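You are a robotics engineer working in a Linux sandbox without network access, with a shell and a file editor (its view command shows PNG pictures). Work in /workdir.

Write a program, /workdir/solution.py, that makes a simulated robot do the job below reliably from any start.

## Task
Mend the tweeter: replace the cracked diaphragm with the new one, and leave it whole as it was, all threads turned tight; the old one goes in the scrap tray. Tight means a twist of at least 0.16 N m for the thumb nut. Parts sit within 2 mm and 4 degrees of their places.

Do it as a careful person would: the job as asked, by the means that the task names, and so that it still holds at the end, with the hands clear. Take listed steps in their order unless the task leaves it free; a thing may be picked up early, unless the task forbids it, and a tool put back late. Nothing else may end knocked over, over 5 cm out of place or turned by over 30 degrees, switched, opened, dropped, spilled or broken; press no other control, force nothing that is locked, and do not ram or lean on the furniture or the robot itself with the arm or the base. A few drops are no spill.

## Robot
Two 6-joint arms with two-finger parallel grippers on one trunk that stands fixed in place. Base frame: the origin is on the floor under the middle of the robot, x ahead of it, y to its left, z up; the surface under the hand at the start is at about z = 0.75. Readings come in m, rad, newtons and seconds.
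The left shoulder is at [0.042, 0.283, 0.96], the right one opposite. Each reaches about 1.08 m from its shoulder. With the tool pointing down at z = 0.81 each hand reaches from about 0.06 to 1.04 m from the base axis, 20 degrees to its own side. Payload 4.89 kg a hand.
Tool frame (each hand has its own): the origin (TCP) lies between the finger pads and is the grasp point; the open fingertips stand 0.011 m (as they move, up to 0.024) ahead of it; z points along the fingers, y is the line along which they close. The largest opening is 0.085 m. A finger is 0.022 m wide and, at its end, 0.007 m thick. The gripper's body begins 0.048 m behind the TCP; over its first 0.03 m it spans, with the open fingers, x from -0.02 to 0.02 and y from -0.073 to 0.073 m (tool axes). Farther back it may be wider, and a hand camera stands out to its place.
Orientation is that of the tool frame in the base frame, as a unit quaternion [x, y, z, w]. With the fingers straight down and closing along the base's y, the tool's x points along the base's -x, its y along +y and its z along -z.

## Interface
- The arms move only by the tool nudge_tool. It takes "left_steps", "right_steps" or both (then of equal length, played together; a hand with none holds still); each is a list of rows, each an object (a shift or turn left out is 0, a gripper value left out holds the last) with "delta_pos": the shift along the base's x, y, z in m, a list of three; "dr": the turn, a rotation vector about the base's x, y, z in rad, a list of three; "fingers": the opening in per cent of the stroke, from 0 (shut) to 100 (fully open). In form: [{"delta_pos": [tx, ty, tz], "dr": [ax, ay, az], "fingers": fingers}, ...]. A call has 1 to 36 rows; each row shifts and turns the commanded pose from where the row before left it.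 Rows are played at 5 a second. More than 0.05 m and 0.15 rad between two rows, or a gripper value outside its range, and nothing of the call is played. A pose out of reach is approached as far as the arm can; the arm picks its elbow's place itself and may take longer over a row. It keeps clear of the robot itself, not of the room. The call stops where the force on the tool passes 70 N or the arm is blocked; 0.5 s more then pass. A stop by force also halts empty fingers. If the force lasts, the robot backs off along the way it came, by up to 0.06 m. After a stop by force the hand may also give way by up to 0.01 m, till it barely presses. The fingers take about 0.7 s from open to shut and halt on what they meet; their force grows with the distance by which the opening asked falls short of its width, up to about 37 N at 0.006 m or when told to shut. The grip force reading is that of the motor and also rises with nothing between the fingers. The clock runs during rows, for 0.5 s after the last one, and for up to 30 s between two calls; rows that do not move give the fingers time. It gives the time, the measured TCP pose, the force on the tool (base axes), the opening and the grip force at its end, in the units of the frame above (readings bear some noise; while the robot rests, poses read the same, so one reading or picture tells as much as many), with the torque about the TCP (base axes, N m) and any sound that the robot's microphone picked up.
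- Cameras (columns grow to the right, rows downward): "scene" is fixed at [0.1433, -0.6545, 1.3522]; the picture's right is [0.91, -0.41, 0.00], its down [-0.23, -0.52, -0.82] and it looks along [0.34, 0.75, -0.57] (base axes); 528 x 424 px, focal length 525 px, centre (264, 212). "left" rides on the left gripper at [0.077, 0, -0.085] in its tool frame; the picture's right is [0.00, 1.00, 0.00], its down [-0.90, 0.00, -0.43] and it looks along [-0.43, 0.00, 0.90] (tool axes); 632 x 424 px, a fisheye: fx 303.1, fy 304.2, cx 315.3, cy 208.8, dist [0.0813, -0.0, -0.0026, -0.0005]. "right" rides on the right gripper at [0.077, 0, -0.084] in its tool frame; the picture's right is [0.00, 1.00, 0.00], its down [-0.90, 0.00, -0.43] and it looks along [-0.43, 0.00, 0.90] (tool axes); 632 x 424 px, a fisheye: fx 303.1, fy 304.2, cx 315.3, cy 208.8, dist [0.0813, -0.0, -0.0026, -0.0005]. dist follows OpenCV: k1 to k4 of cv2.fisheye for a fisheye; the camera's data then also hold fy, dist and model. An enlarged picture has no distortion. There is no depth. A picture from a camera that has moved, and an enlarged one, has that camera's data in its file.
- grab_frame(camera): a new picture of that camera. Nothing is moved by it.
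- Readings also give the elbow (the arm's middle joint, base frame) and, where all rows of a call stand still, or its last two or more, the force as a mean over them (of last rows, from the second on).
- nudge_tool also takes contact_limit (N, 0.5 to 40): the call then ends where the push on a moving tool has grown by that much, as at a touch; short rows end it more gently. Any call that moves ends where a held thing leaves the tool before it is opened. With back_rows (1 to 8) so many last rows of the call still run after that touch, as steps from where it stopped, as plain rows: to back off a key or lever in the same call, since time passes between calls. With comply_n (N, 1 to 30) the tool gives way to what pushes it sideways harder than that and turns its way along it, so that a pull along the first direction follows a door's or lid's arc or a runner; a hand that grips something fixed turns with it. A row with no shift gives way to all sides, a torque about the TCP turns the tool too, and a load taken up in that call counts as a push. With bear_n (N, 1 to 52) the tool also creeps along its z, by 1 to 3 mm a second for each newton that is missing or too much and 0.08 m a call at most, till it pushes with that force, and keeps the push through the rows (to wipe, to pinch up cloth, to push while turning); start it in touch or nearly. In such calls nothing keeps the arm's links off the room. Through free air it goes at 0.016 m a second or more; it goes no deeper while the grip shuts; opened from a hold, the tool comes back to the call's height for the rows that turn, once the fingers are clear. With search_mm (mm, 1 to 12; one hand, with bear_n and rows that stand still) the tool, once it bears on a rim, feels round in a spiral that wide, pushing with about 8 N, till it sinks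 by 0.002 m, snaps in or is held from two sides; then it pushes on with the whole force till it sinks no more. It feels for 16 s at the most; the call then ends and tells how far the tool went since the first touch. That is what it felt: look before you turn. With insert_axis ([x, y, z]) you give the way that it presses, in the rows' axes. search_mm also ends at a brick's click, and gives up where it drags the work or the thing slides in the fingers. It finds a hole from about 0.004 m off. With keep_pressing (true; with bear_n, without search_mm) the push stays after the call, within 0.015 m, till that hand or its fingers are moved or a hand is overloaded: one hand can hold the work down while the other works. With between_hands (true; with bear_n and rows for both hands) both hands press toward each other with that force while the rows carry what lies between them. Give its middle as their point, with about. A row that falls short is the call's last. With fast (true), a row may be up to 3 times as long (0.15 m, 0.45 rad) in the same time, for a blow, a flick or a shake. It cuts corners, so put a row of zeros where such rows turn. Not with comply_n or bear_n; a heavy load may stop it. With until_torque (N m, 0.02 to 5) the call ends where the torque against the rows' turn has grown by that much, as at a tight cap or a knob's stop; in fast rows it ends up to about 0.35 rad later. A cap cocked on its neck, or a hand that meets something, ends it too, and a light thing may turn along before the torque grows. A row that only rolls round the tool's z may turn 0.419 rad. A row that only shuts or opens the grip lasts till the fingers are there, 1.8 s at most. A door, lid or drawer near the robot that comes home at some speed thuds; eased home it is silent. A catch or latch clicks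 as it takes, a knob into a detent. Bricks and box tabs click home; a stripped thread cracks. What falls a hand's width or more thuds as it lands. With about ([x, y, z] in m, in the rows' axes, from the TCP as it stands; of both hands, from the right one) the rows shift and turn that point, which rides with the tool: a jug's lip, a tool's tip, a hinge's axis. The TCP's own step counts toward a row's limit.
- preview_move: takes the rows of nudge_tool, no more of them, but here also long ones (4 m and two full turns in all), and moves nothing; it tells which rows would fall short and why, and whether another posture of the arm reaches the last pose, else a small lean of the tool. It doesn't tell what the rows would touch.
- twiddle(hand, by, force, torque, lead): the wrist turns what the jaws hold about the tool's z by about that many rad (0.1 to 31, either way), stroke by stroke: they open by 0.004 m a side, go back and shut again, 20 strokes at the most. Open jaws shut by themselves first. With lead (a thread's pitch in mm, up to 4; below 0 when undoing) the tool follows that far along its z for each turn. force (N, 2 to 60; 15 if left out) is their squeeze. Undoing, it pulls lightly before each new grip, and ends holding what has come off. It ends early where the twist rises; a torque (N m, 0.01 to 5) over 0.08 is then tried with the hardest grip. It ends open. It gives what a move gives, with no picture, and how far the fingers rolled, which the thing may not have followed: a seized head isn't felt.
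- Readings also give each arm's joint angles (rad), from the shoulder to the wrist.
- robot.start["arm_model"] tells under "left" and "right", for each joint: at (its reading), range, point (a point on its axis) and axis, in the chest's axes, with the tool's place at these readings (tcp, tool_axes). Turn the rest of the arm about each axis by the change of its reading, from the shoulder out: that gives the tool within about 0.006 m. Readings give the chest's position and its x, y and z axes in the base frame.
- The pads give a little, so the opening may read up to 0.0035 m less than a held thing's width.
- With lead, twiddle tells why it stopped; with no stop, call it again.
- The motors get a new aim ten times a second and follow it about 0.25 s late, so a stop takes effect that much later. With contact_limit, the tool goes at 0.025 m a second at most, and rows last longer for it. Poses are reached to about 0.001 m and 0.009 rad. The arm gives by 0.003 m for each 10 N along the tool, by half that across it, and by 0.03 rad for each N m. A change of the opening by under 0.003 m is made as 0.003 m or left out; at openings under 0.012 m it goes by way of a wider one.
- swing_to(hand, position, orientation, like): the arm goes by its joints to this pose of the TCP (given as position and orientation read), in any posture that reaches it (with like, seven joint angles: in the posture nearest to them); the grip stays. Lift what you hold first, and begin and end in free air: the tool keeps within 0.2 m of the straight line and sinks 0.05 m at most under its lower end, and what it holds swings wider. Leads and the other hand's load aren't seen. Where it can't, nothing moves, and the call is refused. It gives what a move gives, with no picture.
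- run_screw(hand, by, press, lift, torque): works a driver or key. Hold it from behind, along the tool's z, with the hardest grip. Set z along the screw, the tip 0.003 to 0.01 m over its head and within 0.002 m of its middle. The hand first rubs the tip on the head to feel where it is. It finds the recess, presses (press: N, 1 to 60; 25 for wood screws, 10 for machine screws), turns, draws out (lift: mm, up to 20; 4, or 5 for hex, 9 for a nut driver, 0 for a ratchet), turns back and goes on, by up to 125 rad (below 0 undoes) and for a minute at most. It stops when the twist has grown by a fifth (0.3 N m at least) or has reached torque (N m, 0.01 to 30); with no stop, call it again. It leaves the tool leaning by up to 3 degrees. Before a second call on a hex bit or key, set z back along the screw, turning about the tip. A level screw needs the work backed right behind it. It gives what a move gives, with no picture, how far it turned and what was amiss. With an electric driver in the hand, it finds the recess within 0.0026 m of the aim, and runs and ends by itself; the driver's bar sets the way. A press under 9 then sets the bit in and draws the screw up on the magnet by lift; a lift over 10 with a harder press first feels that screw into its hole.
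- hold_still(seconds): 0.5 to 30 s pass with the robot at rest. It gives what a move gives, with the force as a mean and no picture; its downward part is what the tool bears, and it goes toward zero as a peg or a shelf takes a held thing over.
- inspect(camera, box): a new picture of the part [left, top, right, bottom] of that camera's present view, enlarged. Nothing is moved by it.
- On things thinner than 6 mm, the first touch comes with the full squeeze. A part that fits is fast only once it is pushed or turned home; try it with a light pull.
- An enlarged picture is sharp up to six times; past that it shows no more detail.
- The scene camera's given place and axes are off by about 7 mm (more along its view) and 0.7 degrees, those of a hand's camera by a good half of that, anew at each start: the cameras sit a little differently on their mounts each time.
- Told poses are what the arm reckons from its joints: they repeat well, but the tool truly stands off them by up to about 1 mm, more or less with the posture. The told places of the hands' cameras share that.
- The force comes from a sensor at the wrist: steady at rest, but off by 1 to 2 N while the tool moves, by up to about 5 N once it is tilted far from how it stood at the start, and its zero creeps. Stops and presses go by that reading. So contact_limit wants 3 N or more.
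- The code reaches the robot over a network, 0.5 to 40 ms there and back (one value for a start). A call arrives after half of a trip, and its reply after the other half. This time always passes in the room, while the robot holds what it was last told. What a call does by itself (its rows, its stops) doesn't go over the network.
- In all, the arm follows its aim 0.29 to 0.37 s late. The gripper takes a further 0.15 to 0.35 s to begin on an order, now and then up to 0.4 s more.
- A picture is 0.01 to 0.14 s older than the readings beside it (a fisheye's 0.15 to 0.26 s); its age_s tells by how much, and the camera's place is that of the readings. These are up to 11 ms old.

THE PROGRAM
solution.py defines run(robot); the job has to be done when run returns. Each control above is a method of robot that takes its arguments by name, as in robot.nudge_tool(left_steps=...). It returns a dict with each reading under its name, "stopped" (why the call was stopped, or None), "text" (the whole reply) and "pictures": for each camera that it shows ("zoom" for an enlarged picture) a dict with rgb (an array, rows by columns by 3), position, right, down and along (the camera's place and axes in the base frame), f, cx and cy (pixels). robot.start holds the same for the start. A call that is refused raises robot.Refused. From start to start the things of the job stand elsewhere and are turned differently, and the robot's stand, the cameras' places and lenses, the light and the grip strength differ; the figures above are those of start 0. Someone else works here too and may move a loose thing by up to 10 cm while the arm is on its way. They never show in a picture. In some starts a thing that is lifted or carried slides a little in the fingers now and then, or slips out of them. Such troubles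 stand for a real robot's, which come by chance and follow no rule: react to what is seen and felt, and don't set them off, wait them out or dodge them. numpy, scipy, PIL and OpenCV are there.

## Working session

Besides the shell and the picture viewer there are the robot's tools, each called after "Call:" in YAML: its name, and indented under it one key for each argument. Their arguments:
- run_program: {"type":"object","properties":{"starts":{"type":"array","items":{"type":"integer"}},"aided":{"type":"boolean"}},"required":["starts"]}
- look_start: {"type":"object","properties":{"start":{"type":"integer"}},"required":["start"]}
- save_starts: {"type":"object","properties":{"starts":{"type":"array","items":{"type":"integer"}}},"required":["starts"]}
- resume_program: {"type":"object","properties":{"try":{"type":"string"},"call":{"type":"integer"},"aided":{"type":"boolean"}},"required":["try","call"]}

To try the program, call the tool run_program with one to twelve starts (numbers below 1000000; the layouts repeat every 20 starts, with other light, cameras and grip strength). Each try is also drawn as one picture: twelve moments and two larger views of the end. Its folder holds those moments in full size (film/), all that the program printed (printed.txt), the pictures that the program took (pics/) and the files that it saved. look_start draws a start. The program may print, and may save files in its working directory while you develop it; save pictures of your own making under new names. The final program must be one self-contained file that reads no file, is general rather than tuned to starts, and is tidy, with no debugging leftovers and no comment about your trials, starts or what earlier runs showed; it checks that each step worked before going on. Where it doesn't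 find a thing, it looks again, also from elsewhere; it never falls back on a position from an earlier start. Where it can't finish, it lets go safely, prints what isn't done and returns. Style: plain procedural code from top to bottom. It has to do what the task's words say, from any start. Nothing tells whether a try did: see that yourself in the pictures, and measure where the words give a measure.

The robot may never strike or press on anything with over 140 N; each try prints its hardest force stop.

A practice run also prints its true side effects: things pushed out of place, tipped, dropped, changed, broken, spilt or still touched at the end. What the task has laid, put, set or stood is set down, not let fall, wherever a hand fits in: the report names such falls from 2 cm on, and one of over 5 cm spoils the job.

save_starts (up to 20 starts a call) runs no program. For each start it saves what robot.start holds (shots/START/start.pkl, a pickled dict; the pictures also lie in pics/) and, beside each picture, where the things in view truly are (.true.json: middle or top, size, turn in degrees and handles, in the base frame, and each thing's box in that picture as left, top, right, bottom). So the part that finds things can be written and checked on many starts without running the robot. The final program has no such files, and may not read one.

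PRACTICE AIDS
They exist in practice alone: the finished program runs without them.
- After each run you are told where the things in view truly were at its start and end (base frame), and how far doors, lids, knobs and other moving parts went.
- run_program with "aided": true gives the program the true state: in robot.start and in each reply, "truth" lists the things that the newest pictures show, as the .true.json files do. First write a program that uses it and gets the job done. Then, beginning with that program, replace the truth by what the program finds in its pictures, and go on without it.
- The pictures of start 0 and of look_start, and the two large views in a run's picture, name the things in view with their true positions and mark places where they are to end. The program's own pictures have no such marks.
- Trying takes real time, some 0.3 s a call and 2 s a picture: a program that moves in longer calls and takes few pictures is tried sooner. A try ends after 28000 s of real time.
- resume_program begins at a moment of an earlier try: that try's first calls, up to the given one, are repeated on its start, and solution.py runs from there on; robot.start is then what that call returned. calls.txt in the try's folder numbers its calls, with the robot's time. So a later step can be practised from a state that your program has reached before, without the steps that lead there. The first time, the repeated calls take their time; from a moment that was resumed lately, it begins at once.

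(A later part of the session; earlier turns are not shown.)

```bash
cd /workdir && cat dev/x4.py dev/mkd.sh dev/dbg.py; grep "LEAN\|VICTIM\|TROUBLE" runs/022_*/log.txt
```

```text
# ---- parts parked too near the trunk; leaned grasps
_free_spot, _plan_grasp = free_spot, plan_grasp
_R = SimpleNamespace(rng=None, victim=None, done=False)
def _init(job):
    if _R.rng is None:
        _R.rng = np.random.default_rng(int(job.robot.start['pictures']['scene']['rgb'].sum()) % 100000)
        _R.victim = ['cover', 'pad', 'ring'][_R.rng.integers(3)]
def free_spot(job, part):
    _init(job)
    if part.kind == _R.victim and not _R.done:
        _R.done = True
        x = job.tweeter[0] - 0.105 + part.radius * _R.rng.uniform(0.6, 1.2)
        spot = np.array([x, job.tweeter[1] + _R.rng.uniform(0.17, 0.28), job.floor])
        _log('VICTIM', part.kind, spot)
        return spot
    return _free_spot(job, part)
def plan_grasp(job, part):
    _init(job)
    point, yaw, lean = _plan_grasp(job, part)
    force = 0
    if part.kind == _R.victim and 'take_off' in _D.stack: force = 0.4
    elif not on_tweeter(job, part.pose) and lean == 0 and _R.rng.random() < 0.4: force = [0.15, 0.28, 0.4][_R.rng.integers(3)]
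    if force: point, lean = part.pose[:3] + part.grasp * UP + force * np.array([0.022 * np.cos(yaw), 0.022 * np.sin(yaw), 0.008]), force
    _log('LEAN', part.kind, lean, yaw, 'forced' if force else '')
    return point, yaw, lean
#!/bin/bash
cat /workdir/dev/s.py /workdir/dev/dbg.py "$@" > /workdir/solution.py


# ======== debugging wrapper ========
import pickle as _pickle, time as _time, functools as _ft
np.set_printoptions(precision=4, suppress=True, linewidth=200)
_D = SimpleNamespace(n=0, truth=None, job=None, stack=[], log=open('log.txt', 'w'))
_NAME = {'seated pad': 'damping pad', 'nut': 'thumb nut', 'held nut': 'thumb nut', 'cover': 'tweeter cover', 'pad': 'damping pad', 'ring': 'spacer ring', 'magnet': 'tweeter magnet', 'stud': 'tweeter magnet'}
def _log(*a): print(*a, file=_D.log, flush=True)
class _Proxy:
    def __init__(s, r): s.r = r; s.start = r.start; s.Refused = r.Refused
    def __getattr__(s, name):
        f = getattr(s.r, name)
        def g(**kw):
            out = f(**kw)
            if out.get('truth'): _D.truth = out['truth']
            if name in ('inspect', 'grab_frame'):
                p = list(out['pictures'].values())[0]
                _D.n += 1; p['n'] = _D.n
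                q = {k: v for k, v in p.items() if k != 'rgb'}
                j = _D.job
                q.update(truth=out.get('truth'), now={k: v for k, v in j.now.items() if k.startswith(('left', 't')) and k not in ('text', 'truth')}, mount=j.mount, floor=j.floor, held=j.held and j.held.kind, stack=list(_D.stack), png=cv2.imencode('.jpg', p['rgb'][:, :, ::-1], [cv2.IMWRITE_JPEG_QUALITY, 97, cv2.IMWRITE_JPEG_SAMPLING_FACTOR, cv2.IMWRITE_JPEG_SAMPLING_FACTOR_444])[1])
                _pickle.dump(q, open(f'p{_D.n:03d}.pkl', 'wb'))
                _log(f'   pic {_D.n} {name}')
            elif name == 'preview_move': _log('   preview', kw['left_steps'][0]['delta_pos'][:2] + np.array(_D.job.now['left_position'][:2]), out['text'][:90])
            else:
                rows = kw.get('left_steps') or kw.get('right_steps') or []
                d = np.sum([x.get('delta_pos', [0, 0, 0]) for x in rows] or [[0, 0, 0]], 0); w = np.sum([x.get('dr', [0, 0, 0]) for x in rows] or [[0, 0, 0]], 0)
                fg = [round(x['fingers'] * 0.85, 1) for x in rows if 'fingers' in x]
                ex = [l[:160] for l in out['text'].split('\n') if not l.startswith(('t:', 'left_', 'right_', 'chest', 'left joints', 'right joints')) and l != out['stopped']]
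                _log(f"  {'/'.join(_D.stack[-2:]):22s} t={out['t']:.1f} d={(d * 1e3).round(1)} w={w.round(3)} {fg or ''} {[v for k, v in kw.items() if 'steps' not in k] or ''} -> p={np.array(out['left_position'])} q6={out['left_joint angles'][6]} F={out['left_contact_force']} Tz={out['left_wrist_torque'][2]} gap={out['left_finger_gap']} g={out['left_gripper_force']}", ('STOP ' + out['stopped'][:140]) if out['stopped'] else '', ex or '')
            return out
        return g
def _wrap(name, show=False):
    f = globals()[name]
    @_ft.wraps(f)
    def g(job, *a, **k):
        _D.job = job; _D.stack.append(name)
        if show: _log('==', name, [x.kind for x in a], 't', job.now['t'])
        try: return f(job, *a, **k)
        except Trouble as e:
            if not hasattr(e, 'logged'): _log('TROUBLE in', '/'.join(_D.stack), e); e.logged = 1
            raise
        finally: _D.stack.pop()
    globals()[name] = g
for _n in ('get_ready', 'take_off', 'scrap', 'put_on', 'screw_on', 'go_over'):
    _wrap(_n, True)
for _n in 'find_tweeter feel_height calibrate find_mat look_from_above look_from_both_sides search find_tray free_spot in_hand reach_for unscrew held_by_thread fetch carry hold_over set_down insert run_down grip_anew turn_down tighten check_seated withdraw align squeeze release let_go'.split():
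    if _n in globals(): _wrap(_n)
_sightings = sightings
def sightings(pictures, mount, kind, guess, span, free=()):
    picture = pictures[0]
    t0 = _time.process_time()
    out = _sightings(pictures, mount, kind, guess, span, free)
    _pickle.dump(dict(n=picture.get('n'), ns=[p.get('n') for p in pictures], mount=mount, kind=kind, guess=guess, span=span, free=free, out=out, stack=list(_D.stack)), open('sight.pkl', 'ab'))
    ts = [t for t in _D.truth or [] if t['name'] == _NAME.get(kind, kind) and 'centre' in t]
    s = ''
    for q, pose in out[:3]:
        s += f' | q={q:.2f} {pose[:3]} {np.degrees(pose[3:]).round(1)} col={np.round(colours(picture, mount, kind, pose), 2).ravel()}'
        if ts:
            t = min(ts, key=lambda t: np.linalg.norm(np.array(t['centre']) - pose[:3]))
            s += f" err={((pose[:3] - [*t['centre'][:2], t['foot_top_z'][0]]) * 1e3).round(1)} yaw={t['yaw'] + 90} tilt={t['tilt']}"
    if not out: s = ' NONE truth ' + str([(t['centre'], t['tilt']) for t in ts])
    if 'calibrate' not in _D.stack or not out: _log(f'   see {kind} pic {picture.get("n")} {_time.process_time() - t0:.2f}s', s)
    return out
_run = run
def run(robot):
    _run(_Proxy(robot))
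    print('t', _D.job.now['t'], 'floor', round(_D.job.floor, 4), 'mount', _D.job.mount)
runs/022_start46/log.txt:LEAN nut 0.0 -0.012358237504024957 
runs/022_start46/log.txt:LEAN nut 0.0 -0.012358237504024957 
runs/022_start46/log.txt:LEAN nut 0.0 -0.012358237504024957 
runs/022_start46/log.txt:LEAN cover 0.0 -0.018135444572650414 
runs/022_start46/log.txt:LEAN pad 0.0 -0.012358237504024957 
runs/022_start46/log.txt:VICTIM ring [0.2535 0.4161 0.7597]
runs/022_start46/log.txt:LEAN ring 0.4 -0.012358237504024957 forced
runs/022_start46/log.txt:LEAN cracked diaphragm 0.0 -0.012358237504024957 
runs/022_start46/log.txt:LEAN new diaphragm 0.28 0.0 forced
runs/022_start46/log.txt:LEAN ring 0.28 0.0 
runs/022_start46/log.txt:LEAN pad 0.0 0.0 
runs/022_start46/log.txt:LEAN cover 0.0 -0.011900752903415503 
runs/022_start46/log.txt:LEAN nut 0.4 0.0 forced
runs/022_start46/log.txt:TROUBLE in screw_on/insert it does not go into its place
runs/022_start46/log.txt:LEAN nut 0.0 0.0 
runs/022_start46/log.txt:LEAN nut 0.0 0.0 
runs/022_start46/log.txt:LEAN nut 0.4 0.0 forced
runs/022_start46/log.txt:TROUBLE in screw_on/run_down/squeeze the fingers did not close on it
runs/022_start46/log.txt:LEAN nut 0.28 0.75 forced
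runs/022_start47/log.txt:LEAN nut 0.0 -0.0035397479467258993 
runs/022_start47/log.txt:LEAN nut 0.0 -0.0035397479467258993 
runs/022_start47/log.txt:LEAN nut 0.0 -0.0035397479467258993 
runs/022_start47/log.txt:VICTIM cover [0.2871 0.3397 0.7599]
runs/022_start47/log.txt:LEAN cover 0.4 0.012193208682208459 forced
runs/022_start47/log.txt:LEAN pad 0.0 -0.0035397479467258993 
runs/022_start47/log.txt:LEAN ring 0.0 -0.0035397479467258993 
runs/022_start47/log.txt:LEAN cracked diaphragm 0.0 -0.0035397479467258993 
runs/022_start47/log.txt:LEAN new diaphragm 0.0 0.0 
runs/022_start47/log.txt:LEAN ring 0.28 0.0 forced
runs/022_start47/log.txt:LEAN pad 0.28 0.5 forced
runs/022_start48/log.txt:LEAN nut 0.0 -0.002939443402971433 
runs/022_start48/log.txt:LEAN nut 0.0 -0.002939443402971433 
runs/022_start48/log.txt:LEAN nut 0.0 -0.002939443402971433 
runs/022_start48/log.txt:LEAN cover 0.0 0.023366347999566543 
runs/022_start48/log.txt:VICTIM pad [0.2551 0.396  0.7599]
runs/022_start48/log.txt:LEAN pad 0.4 -0.002939443402971433 forced
runs/022_start48/log.txt:TROUBLE in take_off/fetch it slipped out of the fingers
runs/022_start48/log.txt:LEAN pad 0.4 -0.002939443402971433 forced
runs/022_start48/log.txt:TROUBLE in take_off/fetch it slipped out of the fingers
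runs/022_start48/log.txt:LEAN pad 0.4 -0.002939443402971433 forced
runs/022_start48/log.txt:TROUBLE in take_off/fetch/squeeze the fingers did not close on it
runs/022_start48/log.txt:LEAN pad 0.4 -0.002939443402971433 forced
runs/022_start48/log.txt:TROUBLE in take_off/fetch/squeeze the fingers did not close on it
runs/022_start48/log.txt:LEAN pad 0.4 -0.002939443402971433 forced
runs/022_start48/log.txt:TROUBLE in take_off/fetch/squeeze the fingers did not close on it
runs/022_start48/log.txt:LEAN pad 0.4 -0.002939443402971433 forced
runs/022_start48/log.txt:TROUBLE in take_off/fetch/squeeze the fingers did not close on it
runs/022_start49/log.txt:LEAN nut 0.0 2.6617345488629438e-05 
runs/022_start49/log.txt:LEAN nut 0.0 2.6617345488629438e-05 
runs/022_start49/log.txt:LEAN nut 0.0 2.6617345488629438e-05 
runs/022_start49/log.txt:LEAN cover 0.0 0.0041472453673616315 
runs/022_start49/log.txt:LEAN pad 0.0 2.6617345488629438e-05 
runs/022_start49/log.txt:VICTIM ring [0.2661 0.3451 0.7597]
runs/022_start49/log.txt:LEAN ring 0.4 2.6617345488629438e-05 forced
runs/022_start49/log.txt:LEAN cracked diaphragm 0.0 2.6617345488629438e-05 
runs/022_start49/log.txt:LEAN new diaphragm 0.0 0.0 
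runs/022_start49/log.txt:LEAN ring 0.28 0.0 
runs/022_start49/log.txt:LEAN pad 0.15 0.0 forced
runs/022_start49/log.txt:LEAN cover 0.0 0.002405690502258781 
runs/022_start49/log.txt:LEAN nut 0.0 0.5 
runs/022_start49/log.txt:LEAN nut 0.4 0.0 forced
runs/022_start49/log.txt:LEAN nut 0.0 0.0 
runs/022_start49/log.txt:LEAN nut 0.0 0.000538871135418635 
runs/022_start49/log.txt:LEAN nut 0.0 0.000538871135418635 
runs/022_start49/log.txt:LEAN nut 0.0 0.000538871135418635 
runs/022_start50/log.txt:LEAN nut 0.0 0.007262510011257061 
runs/022_start50/log.txt:LEAN nut 0.0 0.007262510011257061 
runs/022_start50/log.txt:LEAN nut 0.0 0.007262510011257061 
runs/022_start50/log.txt:VICTIM cover [0.269  0.324  0.7596]
runs/022_start50/log.txt:LEAN cover 0.4 0.029301652635453212 forced
runs/022_start50/log.txt:LEAN pad 0.0 0.007262510011257061 
runs/022_start50/log.txt:LEAN ring 0.0 0.007262510011257061 
runs/022_start50/log.txt:LEAN cracked diaphragm 0.0 0.007262510011257061 
runs/022_start50/log.txt:LEAN new diaphragm 0.0 0.0 
runs/022_start50/log.txt:LEAN ring 0.4 0.0 forced
runs/022_start50/log.txt:LEAN pad 0.0 0.5 
runs/022_start50/log.txt:LEAN cover 0.15 0.005763909384985485 
runs/022_start50/log.txt:LEAN nut 0.0 0.0 
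runs/022_start50/log.txt:LEAN nut 0.0 0.0 
runs/022_start50/log.txt:LEAN nut 0.4 0.25 forced
runs/022_start55/log.txt:LEAN nut 0.0 -0.007636496940851465 
runs/022_start55/log.txt:LEAN nut 0.0 -0.007636496940851465 
runs/022_start55/log.txt:LEAN nut 0.0 -0.007636496940851465 
runs/022_start55/log.txt:LEAN cover 0.0 0.009734182261325627 
runs/022_start55/log.txt:LEAN pad 0.0 -0.007636496940851465 
runs/022_start55/log.txt:VICTIM ring [0.259  0.3839 0.7603]
runs/022_start55/log.txt:LEAN ring 0.4 -0.007636496940851465 forced
runs/022_start55/log.txt:LEAN cracked diaphragm 0.0 -0.007636496940851465 
runs/022_start55/log.txt:LEAN new diaphragm 0.0 0.0 
runs/022_start55/log.txt:LEAN ring 0.28 0.0 
runs/022_start55/log.txt:LEAN pad 0.0 0.0 
runs/022_start55/log.txt:TROUBLE in put_on/fetch/reach_for/look_from_above the cover is not where it was
runs/022_start55/log.txt:LEAN cover 0.0 -0.0341016956534883 
runs/022_start55/log.txt:LEAN nut 0.4 0.0 forced
runs/022_start55/log.txt:LEAN nut 0.4 0.0 forced
runs/022_start55/log.txt:LEAN nut 0.15 0.0 forced
runs/022_start55/log.txt:LEAN nut 0.0 -0.002346524779731957 
runs/022_start55/log.txt:LEAN nut 0.0 -0.002346524779731957 
runs/022_start55/log.txt:LEAN nut 0.0 -0.002346524779731957 
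```

```bash
cd /workdir && grep -n "TROUBLE\|STOP\|^==" runs/022_start46/log.txt | cut -c1-260 | tail -50
```

```text
163:  take_off/set_down      t=254.8 d=[  0.    0.  -13.9] w=[0. 0. 0.]  [3] -> p=[0.2761 0.0884 0.797 ] q6=0.648 F=[0.6, -0.5, 0.3] Tz=0.02 gap=0.0213 g=19.0 STOP stopped in row 9 (left hand): the force on the tool changed by as much as was asked; the command
166:== take_off ['nut'] t 257.7
224:  take_off/set_down      t=355.9 d=[  0.    0.  -14.4] w=[0. 0. 0.]  [3] -> p=[ 0.4155 -0.0137  0.7965] q6=0.639 F=[0.7, 0.0, 0.6] Tz=0.02 gap=0.0224 g=18.9 STOP stopped in row 11 (left hand): the force on the tool changed by as much as was asked; the comm
227:== take_off ['cover'] t 358.9
251:  take_off/set_down      t=386.1 d=[  0.    0.  -14.5] w=[0. 0. 0.]  [3] -> p=[0.3409 0.3296 0.8236] q6=-0.18 F=[0.7, 0.0, 0.4] Tz=0.03 gap=0.0281 g=19.2 STOP stopped in row 10 (left hand): the force on the tool changed by as much as was asked; the command
254:== take_off ['pad'] t 388.9
286:  take_off/set_down      t=420.6 d=[  0.    0.  -14.3] w=[0. 0. 0.]  [3] -> p=[0.4106 0.4321 0.7884] q6=-0.429 F=[0.7, 0.5, 1.7] Tz=0.01 gap=0.0421 g=18.6 STOP stopped in row 12 (left hand): the force on the tool changed by as much as was asked; the comman
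289:== take_off ['ring'] t 423.9
314:  take_off/set_down      t=453.6 d=[  0.    0.  -14.2] w=[0. 0. 0.]  [3] -> p=[0.2628 0.4161 0.7866] q6=-0.426 F=[0.8, 0.4, 1.6] Tz=0.05 gap=0.0499 g=19.3 STOP stopped in row 11 (left hand): the force on the tool changed by as much as was asked; the comman
317:== scrap ['cracked diaphragm'] t 456.8
338:  scrap/set_down         t=483.6 d=[  0.    0.  -14.7] w=[0. 0. 0.]  [3] -> p=[ 0.3182 -0.0641  0.787 ] q6=0.833 F=[0.8, 0.4, 1.0] Tz=0.02 gap=0.0499 g=19.6 STOP stopped in row 11 (left hand): the force on the tool changed by as much as was asked; the comm
346:== put_on ['new diaphragm'] t 489.4
371:  put_on/insert          t=519.4 d=[  0.    0.  -18.1] w=[0. 0. 0.]  [4] -> p=[0.3471 0.1793 0.8228] q6=0.264 F=[0.7, 0.2, 1.3] Tz=0.04 gap=0.0499 g=18.1 STOP stopped in row 15 (left hand): the force on the tool changed by as much as was asked; the command
379:== put_on ['ring'] t 525.3
407:  put_on/insert          t=555.6 d=[  0.    0.  -17.2] w=[0. 0. 0.]  [4] -> p=[0.3486 0.1797 0.8336] q6=0.26 F=[0.8, 1.3, 1.0] Tz=0.09 gap=0.0499 g=18.8 STOP stopped in row 15 (left hand): the force on the tool changed by as much as was asked; the commande
415:== put_on ['pad'] t 561.4
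440:  put_on/insert          t=590.5 d=[  0.    0.  -17.6] w=[0. 0. 0.]  [4] -> p=[0.3425 0.1794 0.8449] q6=0.33 F=[0.9, 0.4, 1.6] Tz=0.02 gap=0.0421 g=18.1 STOP stopped in row 15 (left hand): the force on the tool changed by as much as was asked; the commande
448:== put_on ['cover'] t 596.3
474:  put_on/insert          t=626.3 d=[  0.    0.  -30.2] w=[0. 0. 0.]  [4] -> p=[0.3423 0.1792 0.8621] q6=0.337 F=[1.0, 0.4, 1.1] Tz=0.02 gap=0.0281 g=19.5 STOP stopped in row 28 (left hand): the force on the tool changed by as much as was asked; the command
482:== screw_on ['nut'] t 631.7
507:  screw_on/insert        t=657.3 d=[  0.    0.  -19.5] w=[0. 0. 0.]  [4] -> p=[0.3918 0.1795 0.8852] q6=0.169 F=[0.9, 0.8, 1.0] Tz=0.12 gap=0.0224 g=18.1 STOP stopped in row 10 (left hand): the force on the tool changed by as much as was asked; the command
516:  screw_on/insert        t=665.1 d=[  0.    0.  -16.2] w=[0. 0. 0.]  [4] -> p=[0.3918 0.1787 0.8851] q6=0.171 F=[0.9, 0.7, 1.2] Tz=0.12 gap=0.0224 g=18.5 STOP stopped in row 7 (left hand): the force on the tool changed by as much as was asked; the commande
524:  screw_on/insert        t=672.0 d=[  0.    0.  -16.4] w=[0. 0. 0.]  [4] -> p=[0.3936 0.1794 0.8846] q6=0.169 F=[0.4, 0.7, 1.2] Tz=0.11 gap=0.0224 g=18.4 STOP stopped in row 7 (left hand): the force on the tool changed by as much as was asked; the commande
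527:  screw_on/insert        t=675.8 d=[  0.    0.  -15.6] w=[0. 0. 0.]  [4] -> p=[0.3928 0.1798 0.8849] q6=0.169 F=[0.6, 0.6, 1.0] Tz=0.11 gap=0.0224 g=18.7 STOP stopped in row 6 (left hand): the force on the tool changed by as much as was asked; the commande
531:  screw_on/insert        t=680.6 d=[  0.    0.  -16.2] w=[0. 0. 0.]  [4] -> p=[0.3917 0.1793 0.8851] q6=0.171 F=[0.6, 0.0, 0.9] Tz=0.05 gap=0.0224 g=18.1 STOP stopped in row 7 (left hand): the force on the tool changed by as much as was asked; the commande
538:  screw_on/insert        t=688.1 d=[  0.    0.  -16.3] w=[0. 0. 0.]  [4] -> p=[0.3935 0.1779 0.8847] q6=0.171 F=[0.7, 0.7, 1.4] Tz=0.09 gap=0.0224 g=18.2 STOP stopped in row 7 (left hand): the force on the tool changed by as much as was asked; the commande
545:  screw_on/insert        t=694.2 d=[  0.   0. -17.] w=[0. 0. 0.]  [4] -> p=[0.3941 0.1798 0.8845] q6=0.169 F=[0.4, -0.2, 1.2] Tz=0.03 gap=0.0224 g=18.4 STOP stopped in row 7 (left hand): the force on the tool changed by as much as was asked; the commanded 
552:  screw_on/insert        t=701.7 d=[  0.    0.  -16.3] w=[0. 0. 0.]  [4] -> p=[0.3938 0.1809 0.8846] q6=0.168 F=[0.6, 0.4, 1.6] Tz=0.06 gap=0.0224 g=18.2 STOP stopped in row 7 (left hand): the force on the tool changed by as much as was asked; the commande
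555:  screw_on/insert        t=705.5 d=[  0.    0.  -16.1] w=[0. 0. 0.]  [4] -> p=[0.3917 0.181  0.8852] q6=0.168 F=[0.7, -0.1, 1.4] Tz=0.02 gap=0.0224 g=18.2 STOP stopped in row 7 (left hand): the force on the tool changed by as much as was asked; the command
558:  screw_on/insert        t=709.5 d=[  0.    0.  -16.4] w=[0. 0. 0.]  [4] -> p=[0.3903 0.1792 0.885 ] q6=0.171 F=[0.3, 0.4, 1.5] Tz=0.07 gap=0.0224 g=18.2 STOP stopped in row 7 (left hand): the force on the tool changed by as much as was asked; the commande
562:  screw_on/insert        t=714.2 d=[  0.   0. -17.] w=[0. 0. 0.]  [4] -> p=[0.3917 0.1778 0.885 ] q6=0.173 F=[0.2, 0.0, 1.3] Tz=0.04 gap=0.0224 g=18.5 STOP stopped in row 7 (left hand): the force on the tool changed by as much as was asked; the commanded p
565:  screw_on/insert        t=718.2 d=[  0.    0.  -16.4] w=[0. 0. 0.]  [4] -> p=[0.3934 0.1781 0.8845] q6=0.171 F=[1.2, 0.7, 1.1] Tz=0.09 gap=0.0224 g=18.1 STOP stopped in row 7 (left hand): the force on the tool changed by as much as was asked; the commande
567:TROUBLE in screw_on/insert it does not go into its place
581:  withdraw/set_down      t=735.4 d=[  0.    0.  -13.5] w=[0. 0. 0.]  [3] -> p=[0.3417 0.0578 0.8001] q6=0.508 F=[0.5, 0.7, 1.3] Tz=0.07 gap=0.0224 g=18.2 STOP stopped in row 8 (left hand): the force on the tool changed by as much as was asked; the commande
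594:== screw_on ['nut'] t 745.3
621:  screw_on/insert        t=773.2 d=[  0.    0.  -18.5] w=[0. 0. 0.]  [4] -> p=[0.3791 0.1795 0.8791] q6=0.297 F=[1.1, 0.6, 1.6] Tz=0.03 gap=0.0221 g=17.6 STOP stopped in row 15 (left hand): the force on the tool changed by as much as was asked; the command
632:  run_down/held_by_thread t=788.5 d=[0. 0. 8.] w=[0. 0. 0.]  [5] -> p=[0.3784 0.1794 0.8776] q6=-2.848 F=[0.8, 1.1, 0.9] Tz=-0.01 gap=0.0213 g=16.9 STOP stopped in row 5 (left hand): the force on the tool changed by as much as was asked; the commanded pose
663:  run_down/turn_down     t=867.2 d=[0. 0. 0.] w=[ 0.     0.    -5.698]  [0.1] -> p=[0.3786 0.1796 0.873 ] q6=-0.887 F=[1.0, 0.1, 1.3] Tz=-0.06 gap=0.0229 g=18.8 STOP stopped in row 25 (left hand): the torque grew by the amount asked; the commanded pose is 
697:== screw_on ['nut'] t 897.9
724:  screw_on/insert        t=926.2 d=[  0.    0.  -18.6] w=[0. 0. 0.]  [4] -> p=[0.3232 0.2115 0.8782] q6=0.251 F=[0.9, 0.8, -0.1] Tz=0.02 gap=0.0213 g=18.6 STOP stopped in row 15 (left hand): the force on the tool changed by as much as was asked; the comman
734:  run_down/held_by_thread t=940.6 d=[0. 0. 8.] w=[0. 0. 0.]  [5] -> p=[0.3233 0.2115 0.8784] q6=-2.847 F=[0.6, 0.5, 0.9] Tz=-0.01 gap=0.0224 g=18.9 STOP stopped in row 4 (left hand): the force on the tool changed by as much as was asked; the commanded pose
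765:  run_down/turn_down     t=1017.3 d=[0. 0. 0.] w=[ 0.   0.  -5.7]  [0.1] -> p=[0.3233 0.2111 0.8725] q6=-0.897 F=[0.5, -0.2, 0.7] Tz=0.01 gap=0.0221 g=17.7 STOP stopped in row 25 (left hand): the torque grew by the amount asked; the commanded pose is now t
784:== screw_on ['nut'] t 1034.5
809:  screw_on/insert        t=1060.5 d=[  0.    0.  -19.1] w=[0. 0. 0.]  [4] -> p=[0.3341 0.1472 0.8861] q6=0.253 F=[0.2, -0.9, 1.3] Tz=0.01 gap=0.0224 g=17.6 STOP stopped in row 11 (left hand): the force on the tool changed by as much as was asked; the comma
822:  screw_on/insert        t=1071.8 d=[  0.    0.  -15.8] w=[0. 0. 0.]  [4] -> p=[0.3351 0.1467 0.8858] q6=0.253 F=[0.8, 0.0, 1.9] Tz=0.07 gap=0.0224 g=17.7 STOP stopped in row 7 (left hand): the force on the tool changed by as much as was asked; the command
827:  insert/hold_over       t=1075.8 d=[ 9.3 -0.8 -6. ] w=[0.005 0.451 0.   ]   -> p=[0.3471 0.1453 0.8873] q6=0.145 F=[1.5, 0.2, 0.5] Tz=0.11 gap=0.0224 g=17.5 STOP stopped in row 4 (left hand): the arm was blocked; the commanded pose is now the measured one
834:  screw_on/insert        t=1083.9 d=[  0.    0.  -19.4] w=[0. 0. 0.]  [4] -> p=[0.3438 0.1458 0.8796] q6=0.147 F=[-0.2, -0.4, 1.1] Tz=0.04 gap=0.0224 g=17.0 STOP stopped in row 11 (left hand): the force on the tool changed by as much as was asked; the comm
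838:  screw_on/insert        t=1089.8 d=[  0.    0.  -15.8] w=[0. 0. 0.]  [4] -> p=[0.3435 0.1468 0.8749] q6=0.145 F=[-0.2, -0.2, 0.7] Tz=0.06 gap=0.0213 g=16.5 STOP stopped in row 13 (left hand): the force on the tool changed by as much as was asked; the comm
844:TROUBLE in screw_on/run_down/squeeze the fingers did not close on it
868:== screw_on ['nut'] t 1114.1
```

```bash
cd /workdir && cat dev/an.py dev/sm.py; ls runs/022_start46 | head -30; ls runs/022_start46/film
```

```text
import sys; sys.dont_write_bytecode = True
import pickle, glob, os, cv2, numpy as np
from scipy.spatial.transform import Rotation
np.set_printoptions(precision=2, suppress=True, linewidth=200)
NAME = {'seated pad': 'damping pad', 'nut': 'thumb nut', 'held nut': 'thumb nut', 'cover': 'tweeter cover', 'pad': 'damping pad', 'ring': 'spacer ring', 'magnet': 'tweeter magnet', 'stud': 'tweeter magnet'}
def pic(run, n):
    p = pickle.load(open(f'{run}/p{n:03d}.pkl', 'rb'))
    p['rgb'] = cv2.imdecode(p['png'], 1)[:, :, ::-1].copy(); p['tcp'] = np.array(p['now']['left_position']); p['R'] = Rotation.from_quat(p['now']['left_orientation'])
    return p
def sights(run):
    out = []
    with open(run + '/sight.pkl', 'rb') as f:
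        while True:
            try: out.append(pickle.load(f))
            except EOFError: return out
def true(p, kind, near):
    ts = [t for t in p['truth'] or [] if t['name'] == NAME.get(kind, kind) and 'centre' in t]
    if not ts: return None, None
    t = min(ts, key=lambda t: np.linalg.norm(np.array(t['centre']) - near[:3]))
    return np.array([*t['centre'][:2], t['foot_top_z'][0]]), t
def runs(*pats): return sorted(r for pat in pats for r in glob.glob('/workdir/runs/' + pat) if os.path.exists(r + '/sight.pkl'))
def grid(ims, cols, out='/workdir/pics/m.png'):
    while len(ims) % cols: ims.append(np.zeros_like(ims[0]))
    cv2.imwrite(out, np.vstack([np.hstack(ims[i:i + cols]) for i in range(0, len(ims), cols)])[:, :, ::-1])
def overlay(s, p, mount, kind, pose, size=380, text=''):
    im = p['rgb'].copy()
    pts, found, nn, good = s.edges(p, mount, kind, pose, 4)[:4]
    uv = s.project(p, mount, s.placed(pose, pts))
    lo, hi = uv.min(0), uv.max(0); mid = (lo + hi) / 2; h = (hi - lo).max() / 2 * 1.25 + 10; k = size / 2 / h
    im = cv2.warpAffine(im, np.array([[k, 0, size / 2 - mid[0] * k], [0, k, size / 2 - mid[1] * k]]), (size, size))
    for u, g, e in zip((uv - mid) * k + size / 2, good, np.abs(np.sum((uv - found) * nn, 1))): cv2.circle(im, tuple(np.round(u * 16).astype(int)), 22, (0, 255, 0) if g and e < 1.3 else (255, 0, 255), -1, cv2.LINE_AA, 4)
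    cv2.putText(im, text, (3, 14), 0, 0.45, (255, 255, 0))
    return im
import re,sys,glob,numpy as np
for f in sorted(x for p in sys.argv[1:] for x in glob.glob(f'/workdir/runs/{p}/log.txt')):
    L=open(f).read().split('\n'); out=[]; cur=None; mx=0; taps=[]
    for l in L:
        if l.startswith('=='):
            cur=dict(name=l.split()[1],kind=l.split("'")[1][:5],tz=[],taps=0,turn=0,F=0,q=None); out.append(cur)
        m=re.search(r'q6=(\S+) F=\[(.*?)\] Tz=(\S+)',l)
        if not m or not cur: continue
        F=np.array(m[2].split(','),float); cur['F']=max(cur['F'],np.linalg.norm(F[:2]))
        if '/tighten' in l and '-0.04' in l: cur['tz'].append(float(m[3]))
        if '/insert' in l and '[4]' in l and 'STOP' in l: cur['taps']+=1
        if 'turn_down' in l: cur['turn']+=cur['q']-float(m[1])
        cur['q']=float(m[1])
    print(f.split('/')[-2],'taps',[c['taps'] for c in out if c['name'] in('put_on','screw_on')],'turn',[round(c['turn'],1) for c in out if c['name']=='screw_on'],'maxF %.1f'%max(c['F'] for c in out))
    print('    tz',[(len(c['tz']),c['tz'][-1]) for c in out if c['tz'] and c['name']=='screw_on'],'again',[c['tz'] for c in out if c['name']=='go_over'])
    for l in L:
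        if l.startswith('TROUBLE'): print('   ',l[:110])
calls.txt
film
film.png
log.txt
p001.pkl
p002.pkl
p003.pkl
p004.pkl
p005.pkl
p006.pkl
p007.pkl
p008.pkl
p009.pkl
p010.pkl
p011.pkl
p012.pkl
p013.pkl
p014.pkl
p015.pkl
p016.pkl
p017.pkl
p018.pkl
p019.pkl
p020.pkl
p021.pkl
p022.pkl
p023.pkl
p024.pkl
p025.pkl
p026.pkl
00_0s.png
01_37s.png
02_83s.png
03_121s.png
04_174s.png
05_270s.png
06_376s.png
07_580s.png
08_679s.png
09_802s.png
10_989s.png
11_1135s.png
```

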